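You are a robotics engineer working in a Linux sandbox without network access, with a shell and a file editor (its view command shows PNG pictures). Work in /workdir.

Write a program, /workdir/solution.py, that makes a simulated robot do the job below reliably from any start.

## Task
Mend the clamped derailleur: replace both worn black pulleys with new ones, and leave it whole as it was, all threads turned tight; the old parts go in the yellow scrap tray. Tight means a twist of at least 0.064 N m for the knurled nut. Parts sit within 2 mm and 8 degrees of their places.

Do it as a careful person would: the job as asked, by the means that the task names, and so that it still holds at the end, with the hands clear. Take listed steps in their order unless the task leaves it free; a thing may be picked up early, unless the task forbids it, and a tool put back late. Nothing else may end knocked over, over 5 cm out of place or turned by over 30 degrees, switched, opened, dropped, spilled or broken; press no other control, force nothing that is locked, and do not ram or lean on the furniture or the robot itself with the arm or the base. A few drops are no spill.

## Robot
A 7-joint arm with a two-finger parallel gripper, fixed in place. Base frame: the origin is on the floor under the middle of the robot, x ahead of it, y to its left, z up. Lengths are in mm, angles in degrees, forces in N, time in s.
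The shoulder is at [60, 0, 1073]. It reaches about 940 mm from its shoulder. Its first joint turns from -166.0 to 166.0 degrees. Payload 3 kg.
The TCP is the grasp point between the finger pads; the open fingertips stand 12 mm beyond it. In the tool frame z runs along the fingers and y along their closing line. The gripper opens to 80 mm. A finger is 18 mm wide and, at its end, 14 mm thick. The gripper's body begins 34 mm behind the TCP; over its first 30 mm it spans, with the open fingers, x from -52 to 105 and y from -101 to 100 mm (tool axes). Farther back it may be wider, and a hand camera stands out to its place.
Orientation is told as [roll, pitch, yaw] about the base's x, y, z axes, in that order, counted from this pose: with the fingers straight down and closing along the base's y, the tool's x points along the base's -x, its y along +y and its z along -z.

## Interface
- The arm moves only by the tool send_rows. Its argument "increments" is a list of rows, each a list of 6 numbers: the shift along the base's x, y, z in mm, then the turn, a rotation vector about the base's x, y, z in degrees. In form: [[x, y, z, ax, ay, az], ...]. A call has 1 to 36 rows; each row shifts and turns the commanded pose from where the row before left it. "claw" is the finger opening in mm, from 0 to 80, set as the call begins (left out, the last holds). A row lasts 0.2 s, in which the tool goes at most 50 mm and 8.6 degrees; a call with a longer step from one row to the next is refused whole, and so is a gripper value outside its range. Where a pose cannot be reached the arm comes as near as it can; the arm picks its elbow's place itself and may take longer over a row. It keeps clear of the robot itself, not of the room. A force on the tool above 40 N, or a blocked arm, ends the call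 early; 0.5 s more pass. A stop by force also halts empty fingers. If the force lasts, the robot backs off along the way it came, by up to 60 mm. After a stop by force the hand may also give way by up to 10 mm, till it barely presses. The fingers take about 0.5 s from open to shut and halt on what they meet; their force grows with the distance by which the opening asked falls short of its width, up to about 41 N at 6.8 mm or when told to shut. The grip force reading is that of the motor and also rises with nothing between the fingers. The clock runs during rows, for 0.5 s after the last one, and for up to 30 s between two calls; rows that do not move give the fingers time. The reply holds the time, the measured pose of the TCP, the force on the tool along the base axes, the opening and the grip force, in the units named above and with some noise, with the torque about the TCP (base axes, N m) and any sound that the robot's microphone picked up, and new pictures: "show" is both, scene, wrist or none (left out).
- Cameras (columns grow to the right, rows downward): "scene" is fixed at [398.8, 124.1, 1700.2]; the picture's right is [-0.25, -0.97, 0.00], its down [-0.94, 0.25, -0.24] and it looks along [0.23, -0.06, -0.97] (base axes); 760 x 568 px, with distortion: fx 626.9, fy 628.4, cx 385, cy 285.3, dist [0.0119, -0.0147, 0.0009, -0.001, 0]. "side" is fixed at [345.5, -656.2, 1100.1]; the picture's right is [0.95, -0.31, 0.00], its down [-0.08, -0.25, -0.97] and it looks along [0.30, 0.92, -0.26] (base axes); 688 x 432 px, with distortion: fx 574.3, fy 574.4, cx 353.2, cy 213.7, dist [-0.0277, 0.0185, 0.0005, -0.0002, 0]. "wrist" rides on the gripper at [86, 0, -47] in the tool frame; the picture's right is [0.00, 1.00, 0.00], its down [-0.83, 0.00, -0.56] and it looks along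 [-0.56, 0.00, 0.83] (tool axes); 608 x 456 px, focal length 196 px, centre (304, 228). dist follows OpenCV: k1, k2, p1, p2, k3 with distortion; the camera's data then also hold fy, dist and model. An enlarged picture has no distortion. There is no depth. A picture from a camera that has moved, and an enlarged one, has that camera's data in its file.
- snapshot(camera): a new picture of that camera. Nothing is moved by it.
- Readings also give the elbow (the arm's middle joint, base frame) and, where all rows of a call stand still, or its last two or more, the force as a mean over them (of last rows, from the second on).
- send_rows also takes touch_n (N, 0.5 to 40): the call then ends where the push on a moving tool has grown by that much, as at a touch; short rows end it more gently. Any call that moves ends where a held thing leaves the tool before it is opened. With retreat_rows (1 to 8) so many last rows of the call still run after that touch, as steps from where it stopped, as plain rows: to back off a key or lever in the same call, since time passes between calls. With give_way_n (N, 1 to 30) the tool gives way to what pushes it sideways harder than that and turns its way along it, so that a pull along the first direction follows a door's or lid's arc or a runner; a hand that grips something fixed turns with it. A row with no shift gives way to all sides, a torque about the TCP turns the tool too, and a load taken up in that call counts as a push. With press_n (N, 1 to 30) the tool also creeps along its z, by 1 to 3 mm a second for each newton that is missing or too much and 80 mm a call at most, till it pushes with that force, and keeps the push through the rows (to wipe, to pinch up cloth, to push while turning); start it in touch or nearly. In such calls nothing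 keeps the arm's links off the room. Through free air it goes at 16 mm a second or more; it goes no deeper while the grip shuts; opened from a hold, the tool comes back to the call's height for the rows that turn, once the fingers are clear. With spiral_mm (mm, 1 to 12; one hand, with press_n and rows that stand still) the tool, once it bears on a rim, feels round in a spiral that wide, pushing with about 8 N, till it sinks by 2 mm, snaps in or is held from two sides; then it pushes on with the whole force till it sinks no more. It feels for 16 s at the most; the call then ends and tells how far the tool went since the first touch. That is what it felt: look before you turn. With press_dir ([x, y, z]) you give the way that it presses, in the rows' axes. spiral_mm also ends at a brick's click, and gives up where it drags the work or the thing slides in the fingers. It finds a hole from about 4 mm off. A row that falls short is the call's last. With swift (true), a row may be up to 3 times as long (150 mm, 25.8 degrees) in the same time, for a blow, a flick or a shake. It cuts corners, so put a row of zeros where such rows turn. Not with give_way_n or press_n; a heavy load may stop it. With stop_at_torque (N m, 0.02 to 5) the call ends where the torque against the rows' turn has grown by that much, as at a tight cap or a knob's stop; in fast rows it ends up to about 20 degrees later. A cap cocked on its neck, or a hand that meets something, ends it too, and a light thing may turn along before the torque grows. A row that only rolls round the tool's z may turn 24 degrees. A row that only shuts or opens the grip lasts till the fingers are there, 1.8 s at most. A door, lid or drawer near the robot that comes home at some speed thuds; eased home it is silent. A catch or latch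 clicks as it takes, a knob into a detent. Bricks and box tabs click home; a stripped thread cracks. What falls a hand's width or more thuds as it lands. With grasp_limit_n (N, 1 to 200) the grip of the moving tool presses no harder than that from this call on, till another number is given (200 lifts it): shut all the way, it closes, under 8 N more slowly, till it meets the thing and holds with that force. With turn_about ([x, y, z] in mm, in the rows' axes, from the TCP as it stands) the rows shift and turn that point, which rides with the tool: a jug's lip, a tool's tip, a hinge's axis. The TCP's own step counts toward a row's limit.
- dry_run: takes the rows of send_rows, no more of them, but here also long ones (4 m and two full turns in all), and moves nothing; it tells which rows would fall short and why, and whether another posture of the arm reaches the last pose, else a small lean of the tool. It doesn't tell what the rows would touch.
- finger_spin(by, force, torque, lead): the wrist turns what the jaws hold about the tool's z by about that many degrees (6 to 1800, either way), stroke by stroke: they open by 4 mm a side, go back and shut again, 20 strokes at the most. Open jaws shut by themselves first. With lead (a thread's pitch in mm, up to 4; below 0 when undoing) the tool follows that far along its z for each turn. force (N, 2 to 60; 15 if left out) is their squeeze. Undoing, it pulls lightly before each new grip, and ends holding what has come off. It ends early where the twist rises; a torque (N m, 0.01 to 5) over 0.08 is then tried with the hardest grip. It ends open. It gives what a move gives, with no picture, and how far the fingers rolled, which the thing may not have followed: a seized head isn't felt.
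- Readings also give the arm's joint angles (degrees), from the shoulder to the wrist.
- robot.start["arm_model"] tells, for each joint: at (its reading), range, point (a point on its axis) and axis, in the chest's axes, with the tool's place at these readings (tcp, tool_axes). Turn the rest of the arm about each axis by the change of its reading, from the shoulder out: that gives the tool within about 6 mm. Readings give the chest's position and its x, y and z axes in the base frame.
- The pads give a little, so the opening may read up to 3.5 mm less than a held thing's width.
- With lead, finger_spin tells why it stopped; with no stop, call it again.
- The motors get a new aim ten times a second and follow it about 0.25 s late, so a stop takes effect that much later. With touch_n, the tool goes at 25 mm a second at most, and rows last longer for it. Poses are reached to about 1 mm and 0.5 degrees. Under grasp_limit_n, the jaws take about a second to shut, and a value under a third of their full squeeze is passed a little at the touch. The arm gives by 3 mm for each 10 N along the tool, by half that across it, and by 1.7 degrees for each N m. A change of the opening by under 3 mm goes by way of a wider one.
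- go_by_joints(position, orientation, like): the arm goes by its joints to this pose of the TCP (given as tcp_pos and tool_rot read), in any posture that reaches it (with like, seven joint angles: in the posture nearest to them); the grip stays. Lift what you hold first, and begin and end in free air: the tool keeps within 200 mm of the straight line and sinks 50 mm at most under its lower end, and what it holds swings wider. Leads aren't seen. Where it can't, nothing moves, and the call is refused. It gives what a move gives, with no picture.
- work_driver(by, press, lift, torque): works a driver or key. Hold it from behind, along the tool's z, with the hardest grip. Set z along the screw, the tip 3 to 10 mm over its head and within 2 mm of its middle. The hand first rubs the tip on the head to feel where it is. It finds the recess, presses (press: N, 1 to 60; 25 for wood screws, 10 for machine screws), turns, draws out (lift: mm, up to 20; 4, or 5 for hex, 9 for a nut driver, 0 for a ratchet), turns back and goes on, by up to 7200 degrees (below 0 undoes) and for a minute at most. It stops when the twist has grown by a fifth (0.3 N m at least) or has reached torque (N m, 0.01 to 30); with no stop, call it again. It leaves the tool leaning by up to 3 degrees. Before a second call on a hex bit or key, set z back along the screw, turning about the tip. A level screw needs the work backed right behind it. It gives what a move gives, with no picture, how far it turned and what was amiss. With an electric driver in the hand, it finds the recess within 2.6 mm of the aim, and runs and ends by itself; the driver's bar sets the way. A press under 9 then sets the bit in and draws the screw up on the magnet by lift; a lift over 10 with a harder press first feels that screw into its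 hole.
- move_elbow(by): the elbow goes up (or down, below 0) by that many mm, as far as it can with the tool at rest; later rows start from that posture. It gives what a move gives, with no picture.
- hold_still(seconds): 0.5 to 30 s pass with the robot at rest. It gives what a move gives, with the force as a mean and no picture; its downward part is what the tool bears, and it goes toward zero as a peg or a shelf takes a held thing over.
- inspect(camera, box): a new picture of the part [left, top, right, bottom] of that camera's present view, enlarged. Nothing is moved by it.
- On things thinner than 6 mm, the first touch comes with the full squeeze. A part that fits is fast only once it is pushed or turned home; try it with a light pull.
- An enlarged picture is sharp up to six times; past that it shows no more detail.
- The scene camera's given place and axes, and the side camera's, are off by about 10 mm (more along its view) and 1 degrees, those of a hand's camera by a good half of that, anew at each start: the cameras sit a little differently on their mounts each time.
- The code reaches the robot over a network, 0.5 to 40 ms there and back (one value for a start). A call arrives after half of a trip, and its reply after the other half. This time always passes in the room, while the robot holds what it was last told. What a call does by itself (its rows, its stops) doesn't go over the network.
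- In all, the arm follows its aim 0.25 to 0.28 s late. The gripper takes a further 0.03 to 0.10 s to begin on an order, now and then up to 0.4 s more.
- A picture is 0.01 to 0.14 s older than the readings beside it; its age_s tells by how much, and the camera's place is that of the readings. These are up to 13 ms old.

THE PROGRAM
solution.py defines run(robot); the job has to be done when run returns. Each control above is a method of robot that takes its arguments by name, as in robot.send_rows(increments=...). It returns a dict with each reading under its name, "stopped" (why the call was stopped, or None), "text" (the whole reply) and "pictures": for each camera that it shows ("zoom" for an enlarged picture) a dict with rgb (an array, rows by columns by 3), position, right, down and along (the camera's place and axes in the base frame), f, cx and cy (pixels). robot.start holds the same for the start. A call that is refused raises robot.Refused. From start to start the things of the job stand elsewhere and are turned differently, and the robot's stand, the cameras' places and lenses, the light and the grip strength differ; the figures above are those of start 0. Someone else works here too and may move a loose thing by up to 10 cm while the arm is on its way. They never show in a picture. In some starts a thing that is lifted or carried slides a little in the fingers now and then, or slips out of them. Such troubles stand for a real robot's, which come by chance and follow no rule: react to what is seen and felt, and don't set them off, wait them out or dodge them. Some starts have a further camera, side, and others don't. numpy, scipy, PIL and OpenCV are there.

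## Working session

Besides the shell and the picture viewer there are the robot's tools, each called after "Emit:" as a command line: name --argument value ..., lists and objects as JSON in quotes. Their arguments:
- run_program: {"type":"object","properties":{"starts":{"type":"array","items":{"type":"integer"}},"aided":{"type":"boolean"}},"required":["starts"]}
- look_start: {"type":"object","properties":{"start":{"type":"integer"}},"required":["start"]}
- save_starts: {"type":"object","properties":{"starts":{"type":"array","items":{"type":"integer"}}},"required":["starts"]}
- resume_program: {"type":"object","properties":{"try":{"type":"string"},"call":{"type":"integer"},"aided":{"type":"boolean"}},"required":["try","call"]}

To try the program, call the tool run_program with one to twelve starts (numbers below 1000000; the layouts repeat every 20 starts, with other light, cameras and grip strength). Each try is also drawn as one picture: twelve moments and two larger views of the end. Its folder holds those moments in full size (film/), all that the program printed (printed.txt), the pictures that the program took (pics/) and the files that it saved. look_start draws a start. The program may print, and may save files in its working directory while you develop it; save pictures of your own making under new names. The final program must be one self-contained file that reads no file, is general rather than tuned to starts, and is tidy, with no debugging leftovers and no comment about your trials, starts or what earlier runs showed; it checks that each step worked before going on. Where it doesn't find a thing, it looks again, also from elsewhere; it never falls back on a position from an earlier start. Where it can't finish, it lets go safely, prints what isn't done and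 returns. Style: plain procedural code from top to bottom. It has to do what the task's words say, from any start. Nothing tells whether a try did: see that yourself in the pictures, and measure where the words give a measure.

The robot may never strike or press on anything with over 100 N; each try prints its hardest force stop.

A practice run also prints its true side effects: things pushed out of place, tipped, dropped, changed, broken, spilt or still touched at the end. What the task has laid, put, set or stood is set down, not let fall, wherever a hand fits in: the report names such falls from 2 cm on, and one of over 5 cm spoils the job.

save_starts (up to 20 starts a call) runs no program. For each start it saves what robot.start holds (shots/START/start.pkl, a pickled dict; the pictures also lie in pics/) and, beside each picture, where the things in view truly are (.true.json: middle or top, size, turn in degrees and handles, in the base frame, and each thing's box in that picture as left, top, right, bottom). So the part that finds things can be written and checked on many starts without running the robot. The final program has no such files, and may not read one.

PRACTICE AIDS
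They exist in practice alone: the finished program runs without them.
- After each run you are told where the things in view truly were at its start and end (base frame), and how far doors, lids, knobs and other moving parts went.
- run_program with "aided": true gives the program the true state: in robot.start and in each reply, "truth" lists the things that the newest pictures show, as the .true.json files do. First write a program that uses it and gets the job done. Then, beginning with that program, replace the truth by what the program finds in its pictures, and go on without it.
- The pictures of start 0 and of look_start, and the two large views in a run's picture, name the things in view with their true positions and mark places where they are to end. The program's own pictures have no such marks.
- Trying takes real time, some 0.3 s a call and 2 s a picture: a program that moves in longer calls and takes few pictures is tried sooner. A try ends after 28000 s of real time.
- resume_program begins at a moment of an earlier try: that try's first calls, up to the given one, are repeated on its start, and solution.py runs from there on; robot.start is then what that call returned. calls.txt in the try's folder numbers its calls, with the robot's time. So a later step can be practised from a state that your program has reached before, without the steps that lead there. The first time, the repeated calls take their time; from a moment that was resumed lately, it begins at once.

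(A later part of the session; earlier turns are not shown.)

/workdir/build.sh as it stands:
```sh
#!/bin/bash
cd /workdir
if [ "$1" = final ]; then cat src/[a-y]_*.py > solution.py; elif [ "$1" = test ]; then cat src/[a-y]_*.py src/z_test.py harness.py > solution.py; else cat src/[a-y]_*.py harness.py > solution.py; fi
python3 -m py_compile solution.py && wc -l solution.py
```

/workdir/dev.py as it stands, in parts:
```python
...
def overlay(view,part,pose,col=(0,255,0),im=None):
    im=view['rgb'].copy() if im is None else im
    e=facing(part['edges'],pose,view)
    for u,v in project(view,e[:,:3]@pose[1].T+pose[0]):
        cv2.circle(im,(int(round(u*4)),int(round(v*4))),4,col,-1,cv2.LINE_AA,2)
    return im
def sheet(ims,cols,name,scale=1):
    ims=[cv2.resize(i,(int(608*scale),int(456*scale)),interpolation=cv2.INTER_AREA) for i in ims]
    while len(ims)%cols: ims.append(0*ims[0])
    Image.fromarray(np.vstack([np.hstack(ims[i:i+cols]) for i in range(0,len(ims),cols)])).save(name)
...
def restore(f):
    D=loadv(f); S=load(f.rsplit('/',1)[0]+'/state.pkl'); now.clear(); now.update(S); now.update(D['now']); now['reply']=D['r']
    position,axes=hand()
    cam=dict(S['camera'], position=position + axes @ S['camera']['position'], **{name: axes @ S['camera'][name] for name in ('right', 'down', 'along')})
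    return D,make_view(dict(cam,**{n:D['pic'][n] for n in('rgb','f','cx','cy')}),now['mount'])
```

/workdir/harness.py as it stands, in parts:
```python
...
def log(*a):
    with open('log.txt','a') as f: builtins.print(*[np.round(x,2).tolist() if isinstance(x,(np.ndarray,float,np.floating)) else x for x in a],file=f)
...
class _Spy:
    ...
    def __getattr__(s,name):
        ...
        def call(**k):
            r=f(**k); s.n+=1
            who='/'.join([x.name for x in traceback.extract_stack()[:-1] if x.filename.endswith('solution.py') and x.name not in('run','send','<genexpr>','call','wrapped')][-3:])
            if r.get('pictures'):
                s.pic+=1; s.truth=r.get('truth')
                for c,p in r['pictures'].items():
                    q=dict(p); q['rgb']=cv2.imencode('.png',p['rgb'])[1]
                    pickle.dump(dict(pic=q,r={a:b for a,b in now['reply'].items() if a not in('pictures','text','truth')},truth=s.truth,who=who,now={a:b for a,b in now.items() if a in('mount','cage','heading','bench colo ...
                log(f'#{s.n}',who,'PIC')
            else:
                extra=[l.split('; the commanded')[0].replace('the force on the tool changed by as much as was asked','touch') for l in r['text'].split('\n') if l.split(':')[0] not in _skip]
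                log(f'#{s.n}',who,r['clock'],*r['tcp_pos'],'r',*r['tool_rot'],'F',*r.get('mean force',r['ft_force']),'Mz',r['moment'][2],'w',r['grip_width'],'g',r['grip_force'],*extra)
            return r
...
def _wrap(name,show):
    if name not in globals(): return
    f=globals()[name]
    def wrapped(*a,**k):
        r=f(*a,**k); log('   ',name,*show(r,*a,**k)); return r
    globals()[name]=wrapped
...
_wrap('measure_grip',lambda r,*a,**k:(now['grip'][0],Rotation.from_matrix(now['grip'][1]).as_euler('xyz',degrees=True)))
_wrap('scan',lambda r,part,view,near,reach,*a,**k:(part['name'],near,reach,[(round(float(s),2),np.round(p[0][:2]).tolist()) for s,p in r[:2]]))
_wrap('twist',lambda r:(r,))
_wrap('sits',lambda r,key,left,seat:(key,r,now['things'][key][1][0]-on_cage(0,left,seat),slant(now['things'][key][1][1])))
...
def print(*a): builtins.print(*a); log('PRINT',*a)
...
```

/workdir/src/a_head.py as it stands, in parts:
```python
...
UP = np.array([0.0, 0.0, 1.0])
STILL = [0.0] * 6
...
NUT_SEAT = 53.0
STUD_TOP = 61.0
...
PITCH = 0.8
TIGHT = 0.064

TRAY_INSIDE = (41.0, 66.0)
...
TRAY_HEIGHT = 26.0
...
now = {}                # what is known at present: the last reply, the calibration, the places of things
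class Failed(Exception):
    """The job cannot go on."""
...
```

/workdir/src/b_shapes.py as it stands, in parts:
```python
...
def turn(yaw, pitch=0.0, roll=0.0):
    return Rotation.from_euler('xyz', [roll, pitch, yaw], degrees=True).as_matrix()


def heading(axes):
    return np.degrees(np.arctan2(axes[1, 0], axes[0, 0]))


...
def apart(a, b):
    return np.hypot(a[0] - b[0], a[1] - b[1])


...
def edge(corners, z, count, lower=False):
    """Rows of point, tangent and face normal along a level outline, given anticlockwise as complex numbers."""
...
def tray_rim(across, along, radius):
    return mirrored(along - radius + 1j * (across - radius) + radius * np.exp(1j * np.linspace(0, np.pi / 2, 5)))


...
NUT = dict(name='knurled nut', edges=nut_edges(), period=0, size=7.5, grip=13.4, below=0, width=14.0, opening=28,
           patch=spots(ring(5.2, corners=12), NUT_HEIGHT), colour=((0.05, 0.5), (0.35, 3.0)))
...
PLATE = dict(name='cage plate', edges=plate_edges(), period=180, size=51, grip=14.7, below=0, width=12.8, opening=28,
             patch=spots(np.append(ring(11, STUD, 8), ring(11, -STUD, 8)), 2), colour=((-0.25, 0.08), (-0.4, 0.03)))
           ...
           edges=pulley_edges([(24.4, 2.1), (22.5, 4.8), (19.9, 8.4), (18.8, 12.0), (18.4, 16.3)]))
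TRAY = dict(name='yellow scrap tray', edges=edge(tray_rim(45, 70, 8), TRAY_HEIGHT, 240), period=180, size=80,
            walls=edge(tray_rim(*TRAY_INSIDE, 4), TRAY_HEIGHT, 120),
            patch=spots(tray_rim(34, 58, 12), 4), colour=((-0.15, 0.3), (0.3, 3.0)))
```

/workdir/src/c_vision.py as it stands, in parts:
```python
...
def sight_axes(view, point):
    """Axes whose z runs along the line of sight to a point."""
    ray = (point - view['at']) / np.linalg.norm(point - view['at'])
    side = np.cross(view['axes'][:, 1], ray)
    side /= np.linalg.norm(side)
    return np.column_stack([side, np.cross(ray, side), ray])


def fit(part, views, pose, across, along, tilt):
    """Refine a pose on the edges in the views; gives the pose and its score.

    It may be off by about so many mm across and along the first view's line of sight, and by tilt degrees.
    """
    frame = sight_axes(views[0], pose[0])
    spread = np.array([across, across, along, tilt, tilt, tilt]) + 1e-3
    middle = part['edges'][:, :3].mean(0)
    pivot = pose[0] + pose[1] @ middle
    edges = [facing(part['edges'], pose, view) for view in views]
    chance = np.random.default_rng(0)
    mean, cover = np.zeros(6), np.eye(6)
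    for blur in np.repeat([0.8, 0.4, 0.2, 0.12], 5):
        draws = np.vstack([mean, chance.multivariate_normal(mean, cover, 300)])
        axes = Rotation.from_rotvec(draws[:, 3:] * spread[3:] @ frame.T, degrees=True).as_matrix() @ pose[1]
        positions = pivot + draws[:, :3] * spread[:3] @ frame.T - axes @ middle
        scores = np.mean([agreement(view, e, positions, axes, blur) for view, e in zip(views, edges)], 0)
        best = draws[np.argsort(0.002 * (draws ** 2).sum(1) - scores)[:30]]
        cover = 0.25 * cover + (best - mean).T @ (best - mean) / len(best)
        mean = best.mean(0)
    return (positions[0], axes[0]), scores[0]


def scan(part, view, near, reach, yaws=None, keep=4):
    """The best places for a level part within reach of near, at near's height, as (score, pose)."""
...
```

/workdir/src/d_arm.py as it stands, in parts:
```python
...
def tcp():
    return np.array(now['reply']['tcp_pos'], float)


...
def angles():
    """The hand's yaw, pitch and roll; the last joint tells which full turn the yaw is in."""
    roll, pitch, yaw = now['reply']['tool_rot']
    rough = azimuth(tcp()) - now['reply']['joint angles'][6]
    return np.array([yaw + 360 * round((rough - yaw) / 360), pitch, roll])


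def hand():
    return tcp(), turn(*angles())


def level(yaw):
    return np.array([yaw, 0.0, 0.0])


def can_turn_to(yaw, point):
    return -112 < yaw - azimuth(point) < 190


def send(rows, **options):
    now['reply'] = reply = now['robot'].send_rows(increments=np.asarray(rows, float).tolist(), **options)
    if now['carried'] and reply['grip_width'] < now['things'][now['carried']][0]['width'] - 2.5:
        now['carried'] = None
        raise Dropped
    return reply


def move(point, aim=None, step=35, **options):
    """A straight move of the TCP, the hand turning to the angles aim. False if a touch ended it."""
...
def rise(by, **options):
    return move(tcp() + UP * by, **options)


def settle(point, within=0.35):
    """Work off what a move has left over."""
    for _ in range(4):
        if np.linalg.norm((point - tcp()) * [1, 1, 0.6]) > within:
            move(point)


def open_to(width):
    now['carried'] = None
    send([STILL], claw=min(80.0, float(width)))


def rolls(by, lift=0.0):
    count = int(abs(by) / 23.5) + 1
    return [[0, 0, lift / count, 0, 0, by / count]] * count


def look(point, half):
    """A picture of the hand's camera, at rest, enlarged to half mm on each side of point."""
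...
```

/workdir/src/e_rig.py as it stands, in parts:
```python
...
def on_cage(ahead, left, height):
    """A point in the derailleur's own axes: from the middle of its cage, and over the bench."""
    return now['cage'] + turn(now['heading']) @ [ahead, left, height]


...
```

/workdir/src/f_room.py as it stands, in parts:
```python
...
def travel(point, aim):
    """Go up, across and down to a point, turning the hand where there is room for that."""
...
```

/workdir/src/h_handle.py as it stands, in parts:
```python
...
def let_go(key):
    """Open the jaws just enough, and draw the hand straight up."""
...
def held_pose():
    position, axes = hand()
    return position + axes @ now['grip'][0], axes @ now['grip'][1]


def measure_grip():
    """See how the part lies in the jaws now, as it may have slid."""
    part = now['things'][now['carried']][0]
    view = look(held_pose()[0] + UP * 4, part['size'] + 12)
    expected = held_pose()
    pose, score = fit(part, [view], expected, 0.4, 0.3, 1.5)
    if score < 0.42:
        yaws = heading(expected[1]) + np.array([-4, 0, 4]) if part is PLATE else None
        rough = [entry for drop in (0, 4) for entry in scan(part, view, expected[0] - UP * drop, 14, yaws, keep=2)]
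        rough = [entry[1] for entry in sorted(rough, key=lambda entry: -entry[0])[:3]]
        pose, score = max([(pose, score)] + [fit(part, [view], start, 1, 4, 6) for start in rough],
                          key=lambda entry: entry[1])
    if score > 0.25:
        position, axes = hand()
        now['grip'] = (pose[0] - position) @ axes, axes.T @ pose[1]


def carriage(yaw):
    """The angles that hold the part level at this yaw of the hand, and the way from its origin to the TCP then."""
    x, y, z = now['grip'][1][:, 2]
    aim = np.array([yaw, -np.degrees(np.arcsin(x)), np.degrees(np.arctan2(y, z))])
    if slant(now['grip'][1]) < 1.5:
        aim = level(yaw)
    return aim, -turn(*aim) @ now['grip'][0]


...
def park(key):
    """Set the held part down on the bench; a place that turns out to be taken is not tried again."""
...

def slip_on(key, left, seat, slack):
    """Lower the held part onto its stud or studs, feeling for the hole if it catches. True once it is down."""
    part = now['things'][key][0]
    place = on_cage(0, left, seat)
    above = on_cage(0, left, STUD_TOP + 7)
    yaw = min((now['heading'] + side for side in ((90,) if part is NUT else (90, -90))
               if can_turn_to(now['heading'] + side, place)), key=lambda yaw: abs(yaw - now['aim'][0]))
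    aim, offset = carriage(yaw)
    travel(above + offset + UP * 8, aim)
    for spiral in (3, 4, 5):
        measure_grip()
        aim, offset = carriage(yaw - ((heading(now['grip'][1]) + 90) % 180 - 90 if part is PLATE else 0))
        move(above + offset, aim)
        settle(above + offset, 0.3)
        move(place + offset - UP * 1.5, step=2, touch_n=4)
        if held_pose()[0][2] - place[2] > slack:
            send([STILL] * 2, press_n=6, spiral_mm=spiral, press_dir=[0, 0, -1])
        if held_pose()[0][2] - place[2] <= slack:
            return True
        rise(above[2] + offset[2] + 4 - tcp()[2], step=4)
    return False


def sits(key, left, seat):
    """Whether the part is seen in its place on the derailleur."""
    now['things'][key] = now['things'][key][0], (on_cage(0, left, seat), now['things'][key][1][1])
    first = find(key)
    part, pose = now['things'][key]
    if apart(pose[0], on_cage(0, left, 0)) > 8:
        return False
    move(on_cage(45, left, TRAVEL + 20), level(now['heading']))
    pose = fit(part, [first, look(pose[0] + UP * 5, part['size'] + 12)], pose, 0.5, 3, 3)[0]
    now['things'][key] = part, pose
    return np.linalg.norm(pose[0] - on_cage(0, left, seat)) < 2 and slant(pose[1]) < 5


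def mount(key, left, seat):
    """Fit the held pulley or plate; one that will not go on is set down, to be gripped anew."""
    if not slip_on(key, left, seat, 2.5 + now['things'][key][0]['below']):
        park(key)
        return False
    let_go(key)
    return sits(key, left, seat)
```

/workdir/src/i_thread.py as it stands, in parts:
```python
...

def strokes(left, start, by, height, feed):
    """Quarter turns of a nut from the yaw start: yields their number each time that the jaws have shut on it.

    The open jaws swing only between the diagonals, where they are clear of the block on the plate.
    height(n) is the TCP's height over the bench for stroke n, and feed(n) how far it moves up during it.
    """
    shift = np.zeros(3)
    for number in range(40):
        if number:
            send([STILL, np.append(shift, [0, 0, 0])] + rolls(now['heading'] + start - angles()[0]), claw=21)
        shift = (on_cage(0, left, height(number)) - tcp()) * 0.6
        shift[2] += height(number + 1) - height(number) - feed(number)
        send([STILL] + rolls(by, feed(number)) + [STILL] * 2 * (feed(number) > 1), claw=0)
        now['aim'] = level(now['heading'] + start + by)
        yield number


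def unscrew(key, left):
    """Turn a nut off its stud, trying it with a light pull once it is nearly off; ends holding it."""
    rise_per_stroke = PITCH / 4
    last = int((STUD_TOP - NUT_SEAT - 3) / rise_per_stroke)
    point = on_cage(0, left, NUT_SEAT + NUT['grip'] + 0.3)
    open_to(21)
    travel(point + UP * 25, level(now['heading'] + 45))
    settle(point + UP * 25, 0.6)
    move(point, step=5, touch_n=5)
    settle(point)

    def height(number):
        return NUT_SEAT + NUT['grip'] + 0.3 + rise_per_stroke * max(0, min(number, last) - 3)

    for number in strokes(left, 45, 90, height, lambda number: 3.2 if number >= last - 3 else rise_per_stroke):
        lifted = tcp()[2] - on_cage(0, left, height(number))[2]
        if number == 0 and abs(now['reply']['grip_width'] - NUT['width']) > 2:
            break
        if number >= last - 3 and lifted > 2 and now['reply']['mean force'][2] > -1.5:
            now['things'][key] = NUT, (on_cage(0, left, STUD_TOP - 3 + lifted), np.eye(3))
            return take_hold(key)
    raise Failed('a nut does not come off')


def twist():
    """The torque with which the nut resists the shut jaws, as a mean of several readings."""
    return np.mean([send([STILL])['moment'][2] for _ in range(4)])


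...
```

```bash
cd /workdir && awk '/tray_spot/{f=1} /best_aim/{if(n++>4) exit} f' runs/012_start0/log.txt | grep -v -E "PIC|/look |scan" | cut -c1-165 | head -42; for s in runs/0{06,07,11,12}_start*; do grep -h -o -E " g [0-9.]+" $s/log.txt $s/printed.txt 2>/dev/null| sort -k2 -n | tail -1; done | tr '\n' ' '
```

```text
    tray_spot [637.92, 202.16, 742.17] -50.29
#233 set_down/travel/move 351.3 638.2 203.1 831.7 r -0.4 0.3 89.7 F -0.4 -0.2 0.3 Mz 0.01 w 47.4 g 41.0
#234 set_down/travel/move 355.2 637.9 202.7 831.8 r 0.2 -0.2 -50.2 F 0.4 0.0 -0.8 Mz 0.0 w 47.4 g 40.3
#235 set_down/travel/move 356.1 636.3 202.7 793.9 r 0.1 -0.1 -50.1 F 0.2 0.9 -0.3 Mz -0.03 w 47.4 g 40.6
    fit worn black pulley 1 [637.07, 201.91, 785.28] yaw -116.43 slant 0.28 score 0.47 TRUE [637.0, 201.0, 789.0] yaw 129.0 tilt 0
    measure_grip [1.07, 0.21, -8.83] [-0.29, 0.18, -66.33]
#238 scrap/set_down/move 358.1 636.8 202.5 787.0 r 0.1 -0.1 -50.6 F -0.1 0.5 0.8 Mz 0.0 w 47.4 g 40.9
#239 scrap/set_down/move 359.8 637.9 204.4 762.5 r -0.2 0.1 -50.2 F 0.1 0.2 -0.1 Mz -0.04 w 47.4 g 40.6
#240 scrap/set_down/move 361.1 638.4 204.3 761.3 r -0.2 0.1 -50.2 F 0.6 0.9 0.1 Mz -0.03 w 47.4 g 41.3 stopped in row 4: touch
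#241 set_down/let_go/open_to 362.5 638.4 204.3 761.5 r -0.2 0.1 -50.2 F -0.06 0.34 0.68 Mz 0.0 w 54.7 g 0.1
#242 let_go/rise/move 363.6 636.9 204.8 790.6 r -0.2 0.1 -50.2 F -0.3 0.5 0.2 Mz 0.0 w 54.7 g 0.1
#243 travel/rise/move 364.8 637.3 203.3 832.9 r 0.1 -0.3 -50.2 F 0.0 0.4 -0.7 Mz 0.02 w 54.7 g 0.0
#244 hover/travel/move 365.6 639.6 204.0 832.2 r 0.1 0.2 -50.6 F -0.1 0.0 0.2 Mz 0.04 w 54.7 g 0.1
    fit worn black pulley 1 [639.09, 203.51, 748.87] yaw 14.32 slant 2.47 score 0.69 TRUE [639.0, 203.0, 752.0] yaw 129.0 tilt 2
#247 hover/travel/move 368.8 668.5 59.7 831.6 r 0.2 0.3 -50.3 F 0.1 -0.5 0.2 Mz -0.01 w 54.7 g 0.1
    fit worn black pulley 1 [667.35, 59.26, 782.81] yaw 24.86 slant 0.37 score 0.57 TRUE [668.0, 59.0, 787.0] yaw -90.0 tilt 0
    best_aim [-90.01, 0.0, -0.0]
#250 bring/pick/open_to 371.2 668.4 59.8 831.6 r 0.1 0.2 -50.4 F 0.07 -0.18 -0.1 Mz 0.0 w 59.4 g 0.1
#251 pick/travel/move 372.8 666.7 58.9 833.5 r -0.1 0.0 -89.9 F -0.5 0.0 -0.4 Mz 0.04 w 59.4 g 0.1
    fit worn black pulley 2 [667.76, 58.89, 782.16] yaw 25.0 slant 0.45 score 0.55 TRUE [668.0, 59.0, 787.0] yaw -90.0 tilt 0
    fit worn black pulley 1 [667.76, 59.19, 782.4] yaw 25.0 slant 0.45 score 0.55 TRUE [668.0, 59.0, 787.0] yaw -90.0 tilt 0
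#254 bring/pick/move 375.2 668.7 59.5 813.4 r -0.1 0.0 -90.2 F -0.5 0.5 1.1 Mz 0.01 w 59.4 g 0.1
#255 pick/settle/move 375.9 667.2 58.6 812.9 r -0.1 0.0 -90.1 F 0.2 0.5 0.3 Mz 0.02 w 59.4 g 0.1
#256 pick/settle/move 376.7 668.1 58.5 813.1 r 0.4 -0.1 -90.1 F 0.3 0.1 0.2 Mz 0.01 w 59.4 g 0.0
#257 bring/pick/move 378.4 668.0 59.2 791.4 r -0.1 0.0 -90.1 F 0.5 -0.1 -0.2 Mz -0.02 w 59.4 g 0.1
#258 pick/settle/move 379.1 667.8 59.2 791.0 r -0.1 0.0 -89.6 F 0.4 -0.3 0.2 Mz -0.01 w 59.4 g 0.1
#259 pick/settle/move 379.9 667.8 59.4 792.1 r -0.1 0.0 -90.2 F 0.1 0.5 0.3 Mz -0.03 w 59.4 g 0.0
#260 pick/settle/move 380.6 667.6 58.4 791.0 r -0.1 0.0 -90.1 F -0.4 0.0 -0.4 Mz -0.01 w 59.4 g 0.0
#261 pick/settle/move 381.4 667.7 58.4 791.1 r -0.1 0.0 -90.1 F 0.6 -0.8 1.0 Mz 0.01 w 59.4 g 0.1
#262 bring/pick 382.8 667.9 58.7 791.0 r 0.3 -0.1 -89.9 F 0.24 0.11 0.32 Mz -0.04 w 47.8 g 40.9
#263 bring/pick/move 384.8 667.4 59.6 815.0 r -0.1 0.0 -90.0 F 0.3 1.1 -0.7 Mz 0.01 w 47.8 g 41.0
#264 travel/rise/move 386.5 667.4 58.9 897.6 r -0.2 0.0 -90.0 F -0.5 -0.3 -0.7 Mz -0.02 w 47.8 g 40.8
#265 hover/travel/move 388.6 637.1 212.6 897.8 r 0.5 0.2 -90.1 F 0.2 0.1 0.0 Mz 0.02 w 47.8 g 41.3
    fit yellow scrap tray 1 [638.77, 221.31, 737.6] yaw 84.5 slant 1.35 score 0.77 TRUE [638.0, 225.0, 756.0] yaw -5.0 tilt 2
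    tray_spot [639.93, 233.35, 741.31] 47.0
#268 set_down/travel/move 395.2 636.5 212.2 896.9 r 0.0 0.0 46.9 F -0.1 0.2 -0.1 Mz 0.05 w 47.8 g 40.5
#269 set_down/travel/move 396.4 639.8 234.5 834.1 r -0.1 -0.1 46.9 F -0.5 0.6 0.6 Mz -0.01 w 47.8 g 40.9
#270 set_down/travel/move 397.3 639.2 232.9 793.7 r -0.1 -0.1 47.4 F -0.2 0.3 -0.2 Mz -0.01 w 47.8 g 41.2
    fit worn black pulley 1 [638.63, 232.22, 784.69] yaw 162.62 slant 0.52 score 0.55 TRUE [639.0, 232.0, 789.0] yaw 48.0 tilt 0
    measure_grip [-0.61, 0.1, -8.71] [-0.08, 0.37, 115.22]
#273 scrap/set_down/move 399.2 641.1 233.7 785.7 r -0.1 -0.1 46.9 F 0.0 0.0 -0.6 Mz -0.01 w 47.8 g 41.7
#274 scrap/set_down/move 401.0 641.2 234.3 764.4 r -0.1 -0.1 46.9 F -0.6 -0.1 0.3 Mz -0.03 w 47.8 g 40.8 stopped in row 5: touch
 g 41.8  g 43.8  g 48.5  g 45.2  g 43.3  g 44.2  g 44.4  g 47.7  g 45.2  g 48.5  g 41.4  g 44.5  g 38.6  g 34.6  g 48.1  g 45.4  g 44.4  g 44.3  g 48.0  g 34.4  g 41.8  g 48.6  g 45.9 
```

```bash
cd /workdir && grep -h "fit yellow" runs/012_start*/log.txt | cut -c1-150; cat > t22.py <<'EOF'
from dev import *
ims=[]
for d in ('runs/012_start0','runs/012_start1','runs/012_start12'):
    L=open(d+'/log.txt').read().split('\n')
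    for i,l in enumerate(L):
        if 'fit yellow' in l and len(ims)<6:
            n=int([x for x in L[:i] if 'PIC' in x][-1].split()[0][1:])
            D,view=restore(f'{d}/v{n:04d}.pkl')
            T=[t for t in D['truth'] if t['name']=='yellow scrap tray']
            t=[x for x in T if 'centre' in x][0]
            R=turn(t['yaw']+90); pose=(np.array(t['centre'])-UP*13,R)
            if len(ims)%2==0: print(T)
            ims.append(overlay(view,TRAY,pose))
            if len(ims)%2==0: break
sheet(ims,3,'pics/m12.png',.85)
EOF
python3 t22.py | cut -c1-600
```

```text
    fit yellow scrap tray 1 [639.44, 226.46, 738.95] yaw 85.19 slant 2.33 score 0.71 TRUE [639.0, 226.0, 756.0] yaw -5.0 tilt 2
    fit yellow scrap tray 1 [640.45, 228.91, 737.35] yaw 84.71 slant 1.88 score 0.76 TRUE [639.0, 226.0, 756.0] yaw -5.0 tilt 2
    fit yellow scrap tray 1 [638.77, 221.31, 737.6] yaw 84.5 slant 1.35 score 0.77 TRUE [638.0, 225.0, 756.0] yaw -5.0 tilt 2
    fit yellow scrap tray 1 [661.24, 353.02, 733.48] yaw 0.15 slant 0.38 score 0.76 TRUE [658.0, 350.0, 753.0] yaw -90.0 tilt 0
    fit yellow scrap tray 1 [691.05, 351.37, 737.67] yaw -2.44 slant 6.36 score 0.35 TRUE [658.0, 350.0, 753.0] yaw -90.0 tilt 0
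    fit yellow scrap tray 1 [658.59, 353.43, 735.87] yaw 0.04 slant 1.28 score 0.76 TRUE [658.0, 350.0, 753.0] yaw -90.0 tilt 0
    fit yellow scrap tray 1 [684.33, 328.92, 734.16] yaw 90.49 slant 1.84 score 0.35 TRUE [658.0, 350.0, 753.0] yaw -90.0 tilt 0
    fit yellow scrap tray 1 [662.83, 353.46, 735.84] yaw 0.07 slant 0.95 score 0.76 TRUE [662.0, 351.0, 753.0] yaw -90.0 tilt 0
    fit yellow scrap tray 1 [686.35, 326.61, 738.83] yaw 89.09 slant 1.85 score 0.35 TRUE [662.0, 351.0, 753.0] yaw -90.0 tilt 0
    fit yellow scrap tray 1 [569.88, 497.93, 741.26] yaw 7.96 slant 3.97 score 0.78 TRUE [571.0, 499.0, 756.0] yaw 98.0 tilt 4
    fit yellow scrap tray 1 [603.26, 503.23, 737.18] yaw 7.74 slant 4.21 score 0.41 TRUE [571.0, 499.0, 756.0] yaw 98.0 tilt 4
    fit yellow scrap tray 1 [571.93, 498.71, 740.94] yaw 10.32 slant 3.8 score 0.63 TRUE [571.0, 499.0, 756.0] yaw 98.0 tilt 4
    fit yellow scrap tray 1 [572.61, 502.21, 738.75] yaw 8.27 slant 5.21 score 0.76 TRUE [571.0, 500.0, 756.0] yaw 98.0 tilt 4
    fit yellow scrap tray 1 [573.36, 502.75, 738.5] yaw 8.12 slant 5.17 score 0.76 TRUE [572.0, 501.0, 756.0] yaw 98.0 tilt 4
    fit yellow scrap tray 1 [572.49, 499.7, 737.26] yaw 9.26 slant 4.35 score 0.79 TRUE [570.0, 500.0, 756.0] yaw 99.0 tilt 4
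[{'name': 'yellow scrap tray', 'top': [639.0, 225.0, 747.0], 'size': [82.0, 132.0], 'yaw': -5.0}, {'name': 'yellow scrap tray', 'centre': [639.0, 226.0, 756.0], 'size': [90.0, 140.0, 26.0], 'yaw': -5.0, 'tilt': 2, 'foot_top_z': [740.0, 772.0]}]
[{'name': 'yellow scrap tray', 'top': [658.0, 350.0, 744.0], 'size': [82.0, 132.0], 'yaw': -90.0}, {'name': 'yellow scrap tray', 'centre': [658.0, 350.0, 753.0], 'size': [90.0, 140.0, 26.0], 'yaw': -90.0, 'tilt': 0, 'foot_top_z': [740.0, 766.0]}]
[{'name': 'yellow scrap tray', 'top': [571.0, 498.0, 747.0], 'size': [82.0, 132.0], 'yaw': 98.0}, {'name': 'yellow scrap tray', 'centre': [571.0, 499.0, 756.0], 'size': [90.0, 140.0, 26.0], 'yaw': 98.0, 'tilt': 4, 'foot_top_z': [740.0, 772.0]}]
```

View /workdir/pics/m12.png

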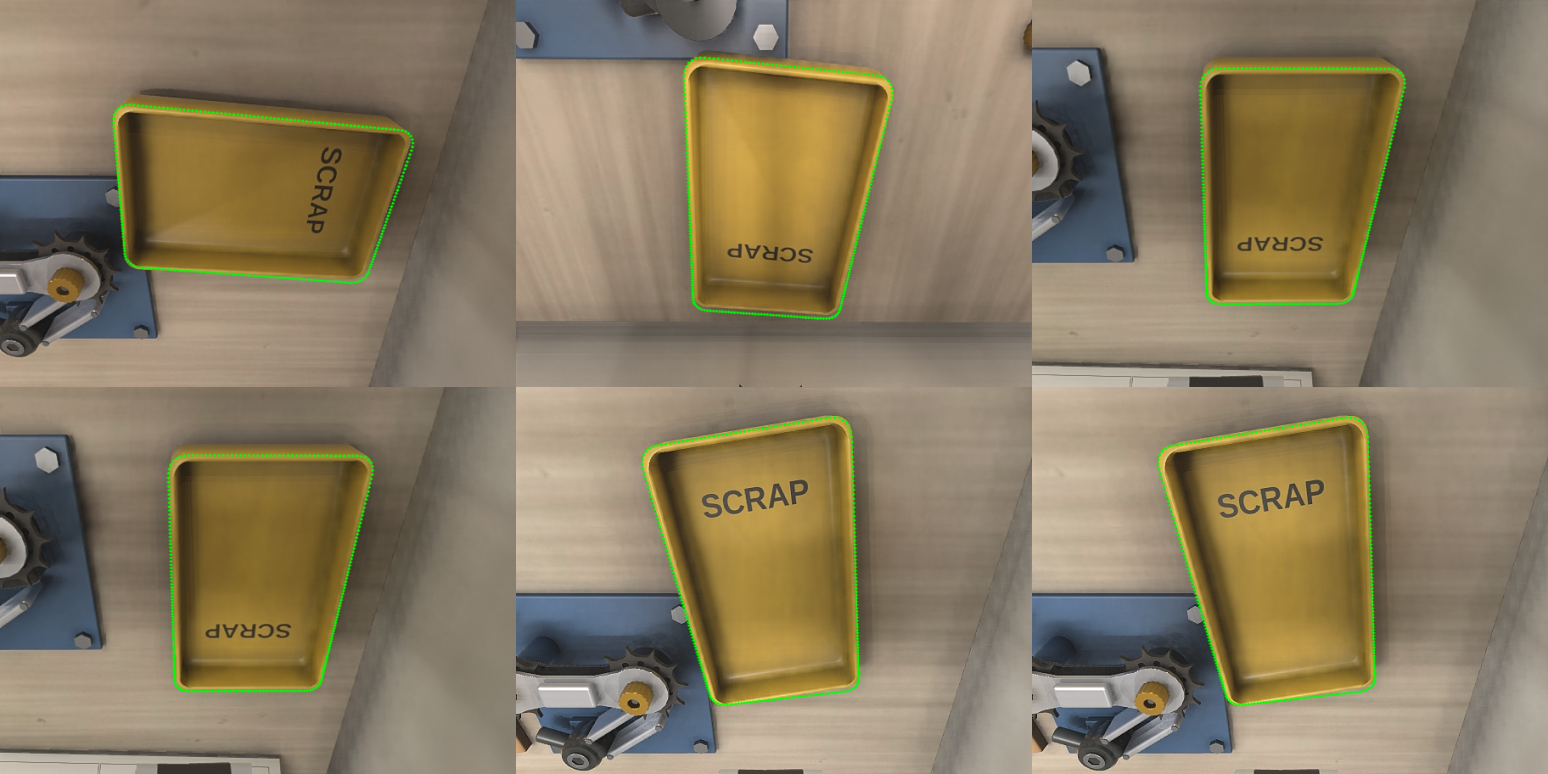

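```bash
cd /workdir && cat > t23.py <<'EOF'
from dev import *
data=[]
for d in ('runs/012_start0','runs/012_start1','runs/012_start12'):
    L=open(d+'/log.txt').read().split('\n'); seen=set()
    for i,l in enumerate(L):
        if 'fit yellow' in l:
            n=int([x for x in L[:i] if 'PIC' in x][-1].split()[0][1:])
            if n in seen: continue
            seen.add(n)
            D,view=restore(f'{d}/v{n:04d}.pkl')
            t=[x for x in D['truth'] if x['name']=='yellow scrap tray' and 'centre' in x][0]
            data.append((view,np.array(t['centre'])-UP*13,turn(t['yaw']+90),t['tilt']))
for o,i,ro in ((1,None,8),(1,0,8),(1,0.5,7),(0.8,0.8,7),(1.2,1,7),(0.5,.5,7)):
    e=edge(tray_rim(45-o,70-o,ro),26,240)
    if i is not None: e=np.vstack([e,edge(tray_rim(41+i,66+i,4.5),26,200)])
    R=[fit(dict(TRAY,edges=e),[v],(p,a),1,4,4) for v,p,a,_ in data]
    err=np.array([r[0][0]+r[0][1][:,2]*13-(x[1]+UP*13) for r,x in zip(R,data)])
    print(o,i,ro,'score',np.round(np.mean([r[1] for r in R]),2),'dz',err[:,2].round(1),'dxy',np.hypot(*err[:,:2].T).round(1))
EOF
python3 t23.py
```

```text
1 None 8 score 0.77 dz [-2.2 -1.6 -5.2 -2.6 -1.5 -1.5 -1.5 -1.6 -1.5 -2.  -1.8] dxy [1.4 1.9 2.7 2.5 2.1 1.2 1.6 2.1 2.4 1.9 1.3]
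1 0 8 score 0.7 dz [2.6 3.7 3.9 3.1 2.3 2.4 3.9 2.6 2.8 2.6 4. ] dxy [1.7 2.3 1.3 2.6 1.4 2.3 1.9 1.  1.1 1.4 1.9]
1 0.5 7 score 0.73 dz [1.9 2.8 3.1 2.5 1.6 1.7 3.  1.9 2.  1.8 3. ] dxy [1.3 1.7 1.  2.  1.  2.  1.7 0.7 0.7 1.  1.2]
0.8 0.8 7 score 0.73 dz [1.2 1.8 2.3 1.6 1.  1.1 2.1 1.2 1.3 1.1 2.1] dxy [1.  1.2 0.7 1.5 0.8 1.6 1.4 0.4 0.5 0.7 0.8]
1.2 1 7 score 0.71 dz [ 1.7  2.4  2.9 -0.6  1.3  1.5  2.8  1.6  1.7  1.5  2.8] dxy [1.3 1.5 1.5 1.4 1.  1.9 1.7 0.6 0.6 0.9 1.1]
0.5 0.5 7 score 0.7 dz [1.1 1.7 1.9 1.1 0.9 0.9 1.7 1.  1.2 1.1 1.9] dxy [1.  1.3 0.5 1.5 0.7 1.5 1.2 0.3 0.5 0.7 1.2]
```

```bash
cd /workdir && python3 - <<'EOF'
def sub(p,a,b):
    s=open(p).read(); assert s.count(a)==1,(p,a,s.count(a)); open(p,'w').write(s.replace(a,b))
def between(p,a,b,new):
    s=open(p).read(); i=s.index(a); j=s.index(b,i) if b else len(s); open(p,'w').write(s[:i]+new+s[j:])
sub('src/b_shapes.py',"""TRAY = dict(name='yellow scrap tray', edges=edge(tray_rim(45, 70, 8), TRAY_HEIGHT, 240), period=180, size=80,
""","""TRAY = dict(name='yellow scrap tray', period=180, size=80,
            edges=np.vstack([edge(tray_rim(*rim), TRAY_HEIGHT, 200) for rim in ((44.2, 69.2, 7), (42.2, 67.2, 5))]),
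""")
sub('src/c_vision.py','''def fit(part, views, pose, across, along, tilt):''','''def fit(part, views, pose, across, along, tilt, upright=False):''')
sub('src/c_vision.py','''    It may be off by about so many mm across and along the first view's line of sight, and by tilt degrees.
    """
    frame = sight_axes(views[0], pose[0])''','''    It may be off by about so many mm across and along the first view's line of sight (with upright: the vertical),
    and by tilt degrees.
    """
    frame = np.eye(3) if upright else sight_axes(views[0], pose[0])''')
between('src/h_handle.py','def measure_grip():','def carriage','''def measure_grip():
    """See how the part lies in the jaws now: it may have slid down, and a large part also sideways or round."""
    part = now['things'][now['carried']][0]
    view = look(held_pose()[0] + UP * 4, part['size'] + 12)
    origin, axes = held_pose()
    fits = [fit(part, [view], (origin - UP * drop, axes), 0.25, 1.2, 2, upright=True) for drop in (0, 3.5)]
    pose, score = max(fits, key=lambda entry: entry[1])
    if score < 0.42 and part is not NUT:
        yaws = heading(axes) + np.array([-4, 0, 4]) if part is PLATE else None
        rough = [entry for drop in (0, 4) for entry in scan(part, view, origin - UP * drop, 14, yaws, keep=2)]
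        rough = [entry[1] for entry in sorted(rough, key=lambda entry: -entry[0])[:3]]
        pose, score = max([(pose, score + 0.04)] + [fit(part, [view], start, 1, 4, 6) for start in rough],
                          key=lambda entry: entry[1])
    if score > 0.25:
        position, axes = hand()
        now['grip'] = (pose[0] - position) @ axes, axes.T @ pose[1]


''')
between('src/h_handle.py','def slip_on','def sits','''def slip_on(key, left, seat, yaw, slack):
    """Lower the held part onto its stud or studs; if it stays more than slack mm short, feel for the hole.

    Gives by how much it is short of its seat in the end.
    """
    place, above = on_cage(0, left, seat), on_cage(0, left, STUD_TOP + 7)
    aim, offset = carriage(yaw)
    travel(above + offset + UP * 8, aim)
    measure_grip()
    skew = (heading(now['grip'][1]) + 90) % 180 - 90 if now['things'][key][0] is PLATE else 0
    aim, offset = carriage(yaw - skew)
    move(above + offset, aim)
    settle(above + offset, 0.4)
    move(place + offset - UP * 2, step=2, touch_n=4)
    if held_pose()[0][2] - place[2] > slack:
        send([STILL] * 2, press_n=6, spiral_mm=4, press_dir=[0, 0, -1])
    return held_pose()[0][2] - place[2]


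''')
between('src/h_handle.py','def mount(',None,'''def mount(key, left, seat):
    """Fit the held pulley or plate; one that will not go on is set down, to be gripped anew."""
    slack = 2.5 + now['things'][key][0]['below']
    yaw = min((yaw for yaw in now['heading'] + np.array([90, -90]) if can_turn_to(yaw, on_cage(0, left, 0))),
              key=lambda yaw: abs(yaw - now['aim'][0]))
    for _ in range(3):
        if slip_on(key, left, seat, yaw, slack) <= slack:
            let_go(key)
            return sits(key, left, seat)
        rise(15, step=3)
    park(key)
    return False


''')
between('src/i_thread.py','def strokes','def unscrew','''def strokes(left, start, by, height, feed, **options):
    """Quarter turns of a nut from the yaw start: yields the number of each when it is done, the jaws still shut.

    The open jaws swing only between the diagonals, where they are clear of the block on the plate.
    height(n) is the TCP's height over the bench for stroke n, and feed(n) how far it moves up during it.
    """
    shift = np.zeros(3)
    for number in range(45):
        send([STILL, np.append(shift, [0, 0, 0])] + rolls(now['heading'] + start - angles()[0]), claw=21)
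        now['aim'] = level(now['heading'] + start)
        error = on_cage(0, left, height(number)) - tcp()
        settle(on_cage(0, left, height(number)), 1.6)
        send([STILL] + rolls(by, feed(number)) + [STILL] * 2 * (feed(number) > 1), claw=0, **options)
        now['aim'] = level(angles()[0])
        yield number
        shift = on_cage(0, left, height(number + 1)) - tcp()


''')
between('src/i_thread.py','def twist',None,'''def start_thread(key, left):
    """Set the held nut on its stud and give it a quarter turn. True once it holds against a light pull."""
    for slack in (1.0, -np.inf, -np.inf):
        slip_on(key, left, STUD_TOP - 3, now['heading'] + 135, slack)
        send([[0, 0, -0.11, 0, 0, -90 / 11]] * 11, turn_about=(held_pose()[0] - tcp()).tolist())
        now['aim'] = angles()
        if not rise(6, step=1, touch_n=3):
            return True
    return False


def screw_on(key, left):
    """Start the held nut, run it down, and tighten it till three strokes in a row end at a firm twist."""
    if not start_thread(key, left):
        park(key)
        return False
    open_to(21)

    def height(number):
        return max(NUT_SEAT + 0.6, STUD_TOP - 3.2 - number * PITCH / 4) + NUT['grip']

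    firm = 0
    for _ in strokes(left, 135, -90, height, lambda number: -0.45, stop_at_torque=FIRM):
        firm = firm + 1 if 'torque' in (now['reply']['stopped'] or '') else 0
        if firm == 3 or now['reply']['grip_width'] < NUT['width'] - 3:
            break
    if firm == 3:
        send([[0, 0, 0, 0, 0, -3]] * 6)     # ends gently, so that the wrist does not swing back
    open_to(21)
    rise(25, step=15)
    if sits(key, left, NUT_SEAT):
        if firm < 3:
            raise Failed('a nut is down, but does not get tight')
        return True
    if apart(now['things'][key][1][0], on_cage(0, left, 0)) < 3:
        unscrew(key, left)
    return False


''')
sub('src/a_head.py',"TIGHT = 0.064\n","FIRM = 0.12             # N m: the twist asked of a nut, well over the 0.064 that counts as tight\n")
sub('harness.py',"'g',r['grip_force'],*extra)","'g',r['grip_force'],'j2',round(r['joint angles'][1]),*extra)")
sub('harness.py',"_wrap('twist',lambda r:(r,))","_wrap('slip_on',lambda r,*a:(a[0],r))\n_wrap('start_thread',lambda r,*a:(a[0],r))")
sub('harness.py',"_wrap('scan',","_wrap('scan_',")
EOF
git init -q . 2>/dev/null; sed -n 1,40p src/i_thread.py
```

```text
# ---------------------------------------------------------------- threads

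def strokes(left, start, by, height, feed, **options):
    """Quarter turns of a nut from the yaw start: yields the number of each when it is done, the jaws still shut.

    The open jaws swing only between the diagonals, where they are clear of the block on the plate.
    height(n) is the TCP's height over the bench for stroke n, and feed(n) how far it moves up during it.
    """
    shift = np.zeros(3)
    for number in range(45):
        send([STILL, np.append(shift, [0, 0, 0])] + rolls(now['heading'] + start - angles()[0]), claw=21)
        now['aim'] = level(now['heading'] + start)
        error = on_cage(0, left, height(number)) - tcp()
        settle(on_cage(0, left, height(number)), 1.6)
        send([STILL] + rolls(by, feed(number)) + [STILL] * 2 * (feed(number) > 1), claw=0, **options)
        now['aim'] = level(angles()[0])
        yield number
        shift = on_cage(0, left, height(number + 1)) - tcp()


def unscrew(key, left):
    """Turn a nut off its stud, trying it with a light pull once it is nearly off; ends holding it."""
    rise_per_stroke = PITCH / 4
    last = int((STUD_TOP - NUT_SEAT - 3) / rise_per_stroke)
    point = on_cage(0, left, NUT_SEAT + NUT['grip'] + 0.3)
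    open_to(21)
    travel(point + UP * 25, level(now['heading'] + 45))
    settle(point + UP * 25, 0.6)
    move(point, step=5, touch_n=5)
    settle(point)

    def height(number):
        return NUT_SEAT + NUT['grip'] + 0.3 + rise_per_stroke * max(0, min(number, last) - 3)

    for number in strokes(left, 45, 90, height, lambda number: 3.2 if number >= last - 3 else rise_per_stroke):
        lifted = tcp()[2] - on_cage(0, left, height(number))[2]
        if number == 0 and abs(now['reply']['grip_width'] - NUT['width']) > 2:
            break
        if number >= last - 3 and lifted > 2 and now['reply']['mean force'][2] > -1.5:
            now['things'][key] = NUT, (on_cage(0, left, STUD_TOP - 3 + lifted), np.eye(3))
```

```bash
cd /workdir && cat > ed.py <<'EOF'
def sub(p,a,b):
    p='/workdir/'+p; s=open(p).read(); assert s.count(a)==1,(p,a,s.count(a)); open(p,'w').write(s.replace(a,b))
def between(p,a,b,new):
    p='/workdir/'+p; s=open(p).read(); i=s.index(a); j=s.index(b,i) if b else len(s); open(p,'w').write(s[:i]+new+s[j:])
EOF
python3 - <<'EOF'
from ed import *
between('src/i_thread.py','    shift = np.zeros(3)','def unscrew','''    shift = np.zeros(3)
    for number in range(45):
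        now['aim'] = level(now['heading'] + start)
        if number:
            send([STILL, np.append(shift, [0, 0, 0])] + rolls(now['aim'][0] - angles()[0]), claw=21)
        settle(on_cage(0, left, height(number)), 2)
        shift = (on_cage(0, left, height(number)) - tcp()) * 0.6
        shift[2] += height(number + 1) - height(number) - feed(number)
        send([STILL] + rolls(by, feed(number)) + [STILL] * 2 * (feed(number) > 1), claw=0, **options)
        now['aim'] = level(angles()[0])
        yield number


''')
sub('src/i_thread.py','''    open_to(21)

    def height(number):
        return max(NUT_SEAT + 0.6, STUD_TOP - 3.2 - number * PITCH / 4) + NUT['grip']

    firm = 0
''','''
    def height(number):
        return max(NUT_SEAT + 0.6, STUD_TOP - 3.2 - number * PITCH / 4) + NUT['grip']

    open_to(21)
    move(on_cage(0, left, height(0)), level(now['heading'] + 135))
    firm = 0
''')
EOF
./build.sh
```

```text
1148 solution.py
```

Emit:
run_program --starts '[0,5,13,18]' --aided true

```text
start 0: the program ran to its end; ended at 468 s after 326 calls; force stops 0; side effects: none; picture: runs/015_start0/film.png
truly, at the start (base frame, mm): cage plate middle [668.0, 95.0, 795.0], turned -90.0 degrees; new red pulley middle [536.0, -18.0, 762.0], turned -89.0 degrees; new red pulley middle [537.0, -94.0, 762.0], turned -89.0 degrees; knurled nut middle [668.0, 131.0, 798.0], turned -90.0 degrees; knurled nut middle [668.0, 59.0, 798.0], turned -90.0 degrees; worn black pulley middle [668.0, 131.0, 787.0], turned -90.0 degrees; worn black pulley middle [668.0, 59.0, 787.0], turned -90.0 degrees; yellow scrap tray top [639.0, 225.0, 747.0], turned -5.0 degrees; yellow scrap tray middle [639.0, 226.0, 756.0], turned -5.0 degrees
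truly, at the end (base frame, mm): cage plate middle [463.0, 137.0, 744.0], turned -90.0 degrees; new red pulley middle [536.0, -18.0, 762.0], turned -89.0 degrees; new red pulley middle [537.0, -94.0, 762.0], turned -89.0 degrees; knurled nut middle [517.0, 92.0, 745.0], turned -125.0 degrees; knurled nut middle [490.0, 46.0, 745.0], turned -122.0 degrees; worn black pulley middle [638.0, 197.0, 752.0], turned 115.0 degrees; worn black pulley middle [535.0, 156.0, 744.0], turned 90.0 degrees; yellow scrap tray top [643.0, 225.0, 747.0], turned -5.0 degrees; yellow scrap tray middle [643.0, 226.0, 756.0], turned -5.0 degrees; peg board middle [586.0, -55.0, 751.0], turned -89.0 degrees; shiny fourteen-tooth sprocket middle [608.0, -190.0, 777.0], turned -90.0 degrees; shiny eighteen-tooth sprocket middle [656.0, -190.0, 785.0], turned -90.0 degrees; shiny twenty-five-tooth sprocket middle [705.0, -190.0, 799.0], turned -90.0 degrees; slotted block middle [703.0, -190.0, 751.0], turned -90.0 degrees; leaflet middle [946.0, 48.0, 873.0], turned -91.0 degrees; shiny twenty-two-tooth sprocket middle [753.0, -190.0, 793.0], turned -90.0 degrees
Stopped: the yellow scrap tray was not found. Not done: scrap the worn pulleys; fit the new pulleys; put the plate back; screw the nuts on and tighten them; check the tray.

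start 5: the program ran to its end; ended at 842 s after 613 calls; force stops 1, the hardest at 40 N; side effects: none; picture: runs/015_start5/film.png
truly, at the start (base frame, mm): cage plate middle [668.0, 195.0, 795.0], turned -90.0 degrees; new red pulley middle [623.0, 83.0, 762.0], turned -92.0 degrees; new red pulley middle [621.0, 7.0, 762.0], turned -92.0 degrees; knurled nut middle [668.0, 231.0, 798.0], turned -90.0 degrees; knurled nut middle [668.0, 159.0, 798.0], turned -90.0 degrees; worn black pulley middle [668.0, 231.0, 787.0], turned -90.0 degrees; worn black pulley middle [668.0, 159.0, 787.0], turned -90.0 degrees; yellow scrap tray top [677.0, 323.0, 747.0], turned 171.0 degrees
truly, at the end (base frame, mm): cage plate middle [668.0, 195.0, 795.0], turned -90.0 degrees; new red pulley middle [668.0, 231.0, 787.0], turned -49.0 degrees; new red pulley middle [668.0, 159.0, 787.0], turned -114.0 degrees; knurled nut middle [668.0, 231.0, 798.0], turned 8.0 degrees; knurled nut middle [668.0, 159.0, 798.0], turned 8.0 degrees; worn black pulley middle [672.0, 296.0, 752.0], turned -112.0 degrees; worn black pulley middle [680.0, 333.0, 752.0], turned -149.0 degrees; yellow scrap tray top [678.0, 321.0, 747.0], turned 172.0 degrees; yellow scrap tray middle [678.0, 322.0, 756.0], turned 172.0 degrees; peg board middle [672.0, 43.0, 751.0], turned -92.0 degrees; leaflet middle [970.0, 176.0, 873.0], turned -94.0 degrees; shiny twenty-five-tooth sprocket middle [705.0, -90.0, 799.0], turned -90.0 degrees; shiny eighteen-tooth sprocket middle [656.0, -90.0, 785.0], turned -90.0 degrees; shiny twenty-two-tooth sprocket middle [752.0, -90.0, 793.0], turned -90.0 degrees; shiny fourteen-tooth sprocket middle [608.0, -90.0, 777.0], turned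 -90.0 degrees; shiny thirty-two-tooth sprocket middle [801.0, -90.0, 813.0], turned -90.0 degrees
Done: new pulleys fitted, both nuts tight, worn pulleys in the tray.

start 13: the program ran to its end; ended at 843 s after 628 calls; force stops 0; side effects: none; picture: runs/015_start13/film.png
truly, at the start (base frame, mm): cage plate middle [618.0, 295.0, 795.0], turned -90.0 degrees; new red pulley middle [620.0, 190.0, 762.0], turned -89.0 degrees; new red pulley middle [621.0, 114.0, 762.0], turned -89.0 degrees; knurled nut middle [618.0, 331.0, 798.0], turned -90.0 degrees; knurled nut middle [618.0, 259.0, 798.0], turned -90.0 degrees; worn black pulley middle [618.0, 331.0, 787.0], turned -90.0 degrees; worn black pulley middle [618.0, 259.0, 787.0], turned -90.0 degrees; yellow scrap tray top [658.0, 450.0, 744.0], turned -90.0 degrees
truly, at the end (base frame, mm): cage plate middle [618.0, 296.0, 795.0], turned -90.0 degrees; new red pulley middle [618.0, 331.0, 787.0], turned -58.0 degrees; new red pulley middle [618.0, 260.0, 787.0], turned 82.0 degrees; knurled nut middle [618.0, 331.0, 798.0], turned 7.0 degrees; knurled nut middle [618.0, 259.0, 798.0], turned 6.0 degrees; worn black pulley middle [678.0, 442.0, 748.0], turned -90.0 degrees; worn black pulley middle [642.0, 441.0, 749.0], turned -89.0 degrees; yellow scrap tray top [662.0, 450.0, 744.0], turned -90.0 degrees; yellow scrap tray middle [662.0, 450.0, 753.0], turned -90.0 degrees; leaflet middle [906.0, 294.0, 873.0], turned -93.0 degrees; peg board middle [670.0, 153.0, 751.0], turned -89.0 degrees; shiny twenty-five-tooth sprocket middle [655.0, 10.0, 799.0], turned -90.0 degrees; shiny eighteen-tooth sprocket middle [606.0, 10.0, 785.0], turned -90.0 degrees; shiny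 twenty-two-tooth sprocket middle [702.0, 10.0, 793.0], turned -90.0 degrees; shiny fourteen-tooth sprocket middle [558.0, 10.0, 777.0], turned -90.0 degrees; shiny thirty-two-tooth sprocket middle [751.0, 10.0, 813.0], turned -90.0 degrees
The knurled nut slipped out of the fingers; looking for it.
The knurled nut slipped out of the fingers; looking for it.
Done: new pulleys fitted, both nuts tight, worn pulleys in the tray.

start 18: the program ran to its end; ended at 820 s after 571 calls; force stops 0; side effects: none; picture: runs/015_start18/film.png
truly, at the start (base frame, mm): cage plate middle [718.0, 295.0, 795.0], turned -90.0 degrees; new red pulley middle [679.0, 192.0, 762.0], turned -90.0 degrees; new red pulley middle [680.0, 116.0, 762.0], turned -90.0 degrees; knurled nut middle [718.0, 331.0, 798.0], turned -90.0 degrees; knurled nut middle [718.0, 259.0, 798.0], turned -90.0 degrees; worn black pulley middle [718.0, 331.0, 787.0], turned -90.0 degrees; worn black pulley middle [718.0, 259.0, 787.0], turned -90.0 degrees; yellow scrap tray top [610.0, 310.0, 747.0], turned 54.0 degrees; sprocket spacer middle [657.0, -112.0, 767.0], turned -90.0 degrees; lockring middle [653.0, -200.0, 747.0], turned -90.0 degrees; axle end cap middle [653.0, -280.0, 750.0], turned -90.0 degrees; shiny fourteen-tooth sprocket middle [658.0, 10.0, 777.0], turned -90.0 degrees
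truly, at the end (base frame, mm): cage plate middle [718.0, 295.0, 795.0], turned -90.0 degrees; new red pulley middle [718.0, 332.0, 787.0], turned -49.0 degrees; new red pulley middle [718.0, 259.0, 787.0], turned -128.0 degrees; knurled nut middle [718.0, 331.0, 798.0], turned -32.0 degrees; knurled nut middle [718.0, 259.0, 798.0], turned 7.0 degrees; worn black pulley middle [584.0, 328.0, 750.0], turned -79.0 degrees; worn black pulley middle [636.0, 305.0, 752.0], turned -148.0 degrees; yellow scrap tray top [615.0, 310.0, 747.0], turned 55.0 degrees; yellow scrap tray middle [614.0, 310.0, 756.0], turned 55.0 degrees; peg board middle [729.0, 154.0, 751.0], turned -90.0 degrees; shiny fourteen-tooth sprocket middle [658.0, 10.0, 777.0], turned -90.0 degrees; shiny eighteen-tooth sprocket middle [706.0, 10.0, 785.0], turned -90.0 degrees; shiny twenty-five-tooth sprocket middle [755.0, 10.0, 799.0], turned -90.0 degrees; shiny twenty-two-tooth sprocket middle [802.0, 10.0, 793.0], turned -90.0 degrees; slotted block middle [753.0, 10.0, 751.0], turned -90.0 degrees; leaflet middle [1008.0, 269.0, 873.0], turned -87.0 degrees
Done: new pulleys fitted, both nuts tight, worn pulleys in the tray.
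```

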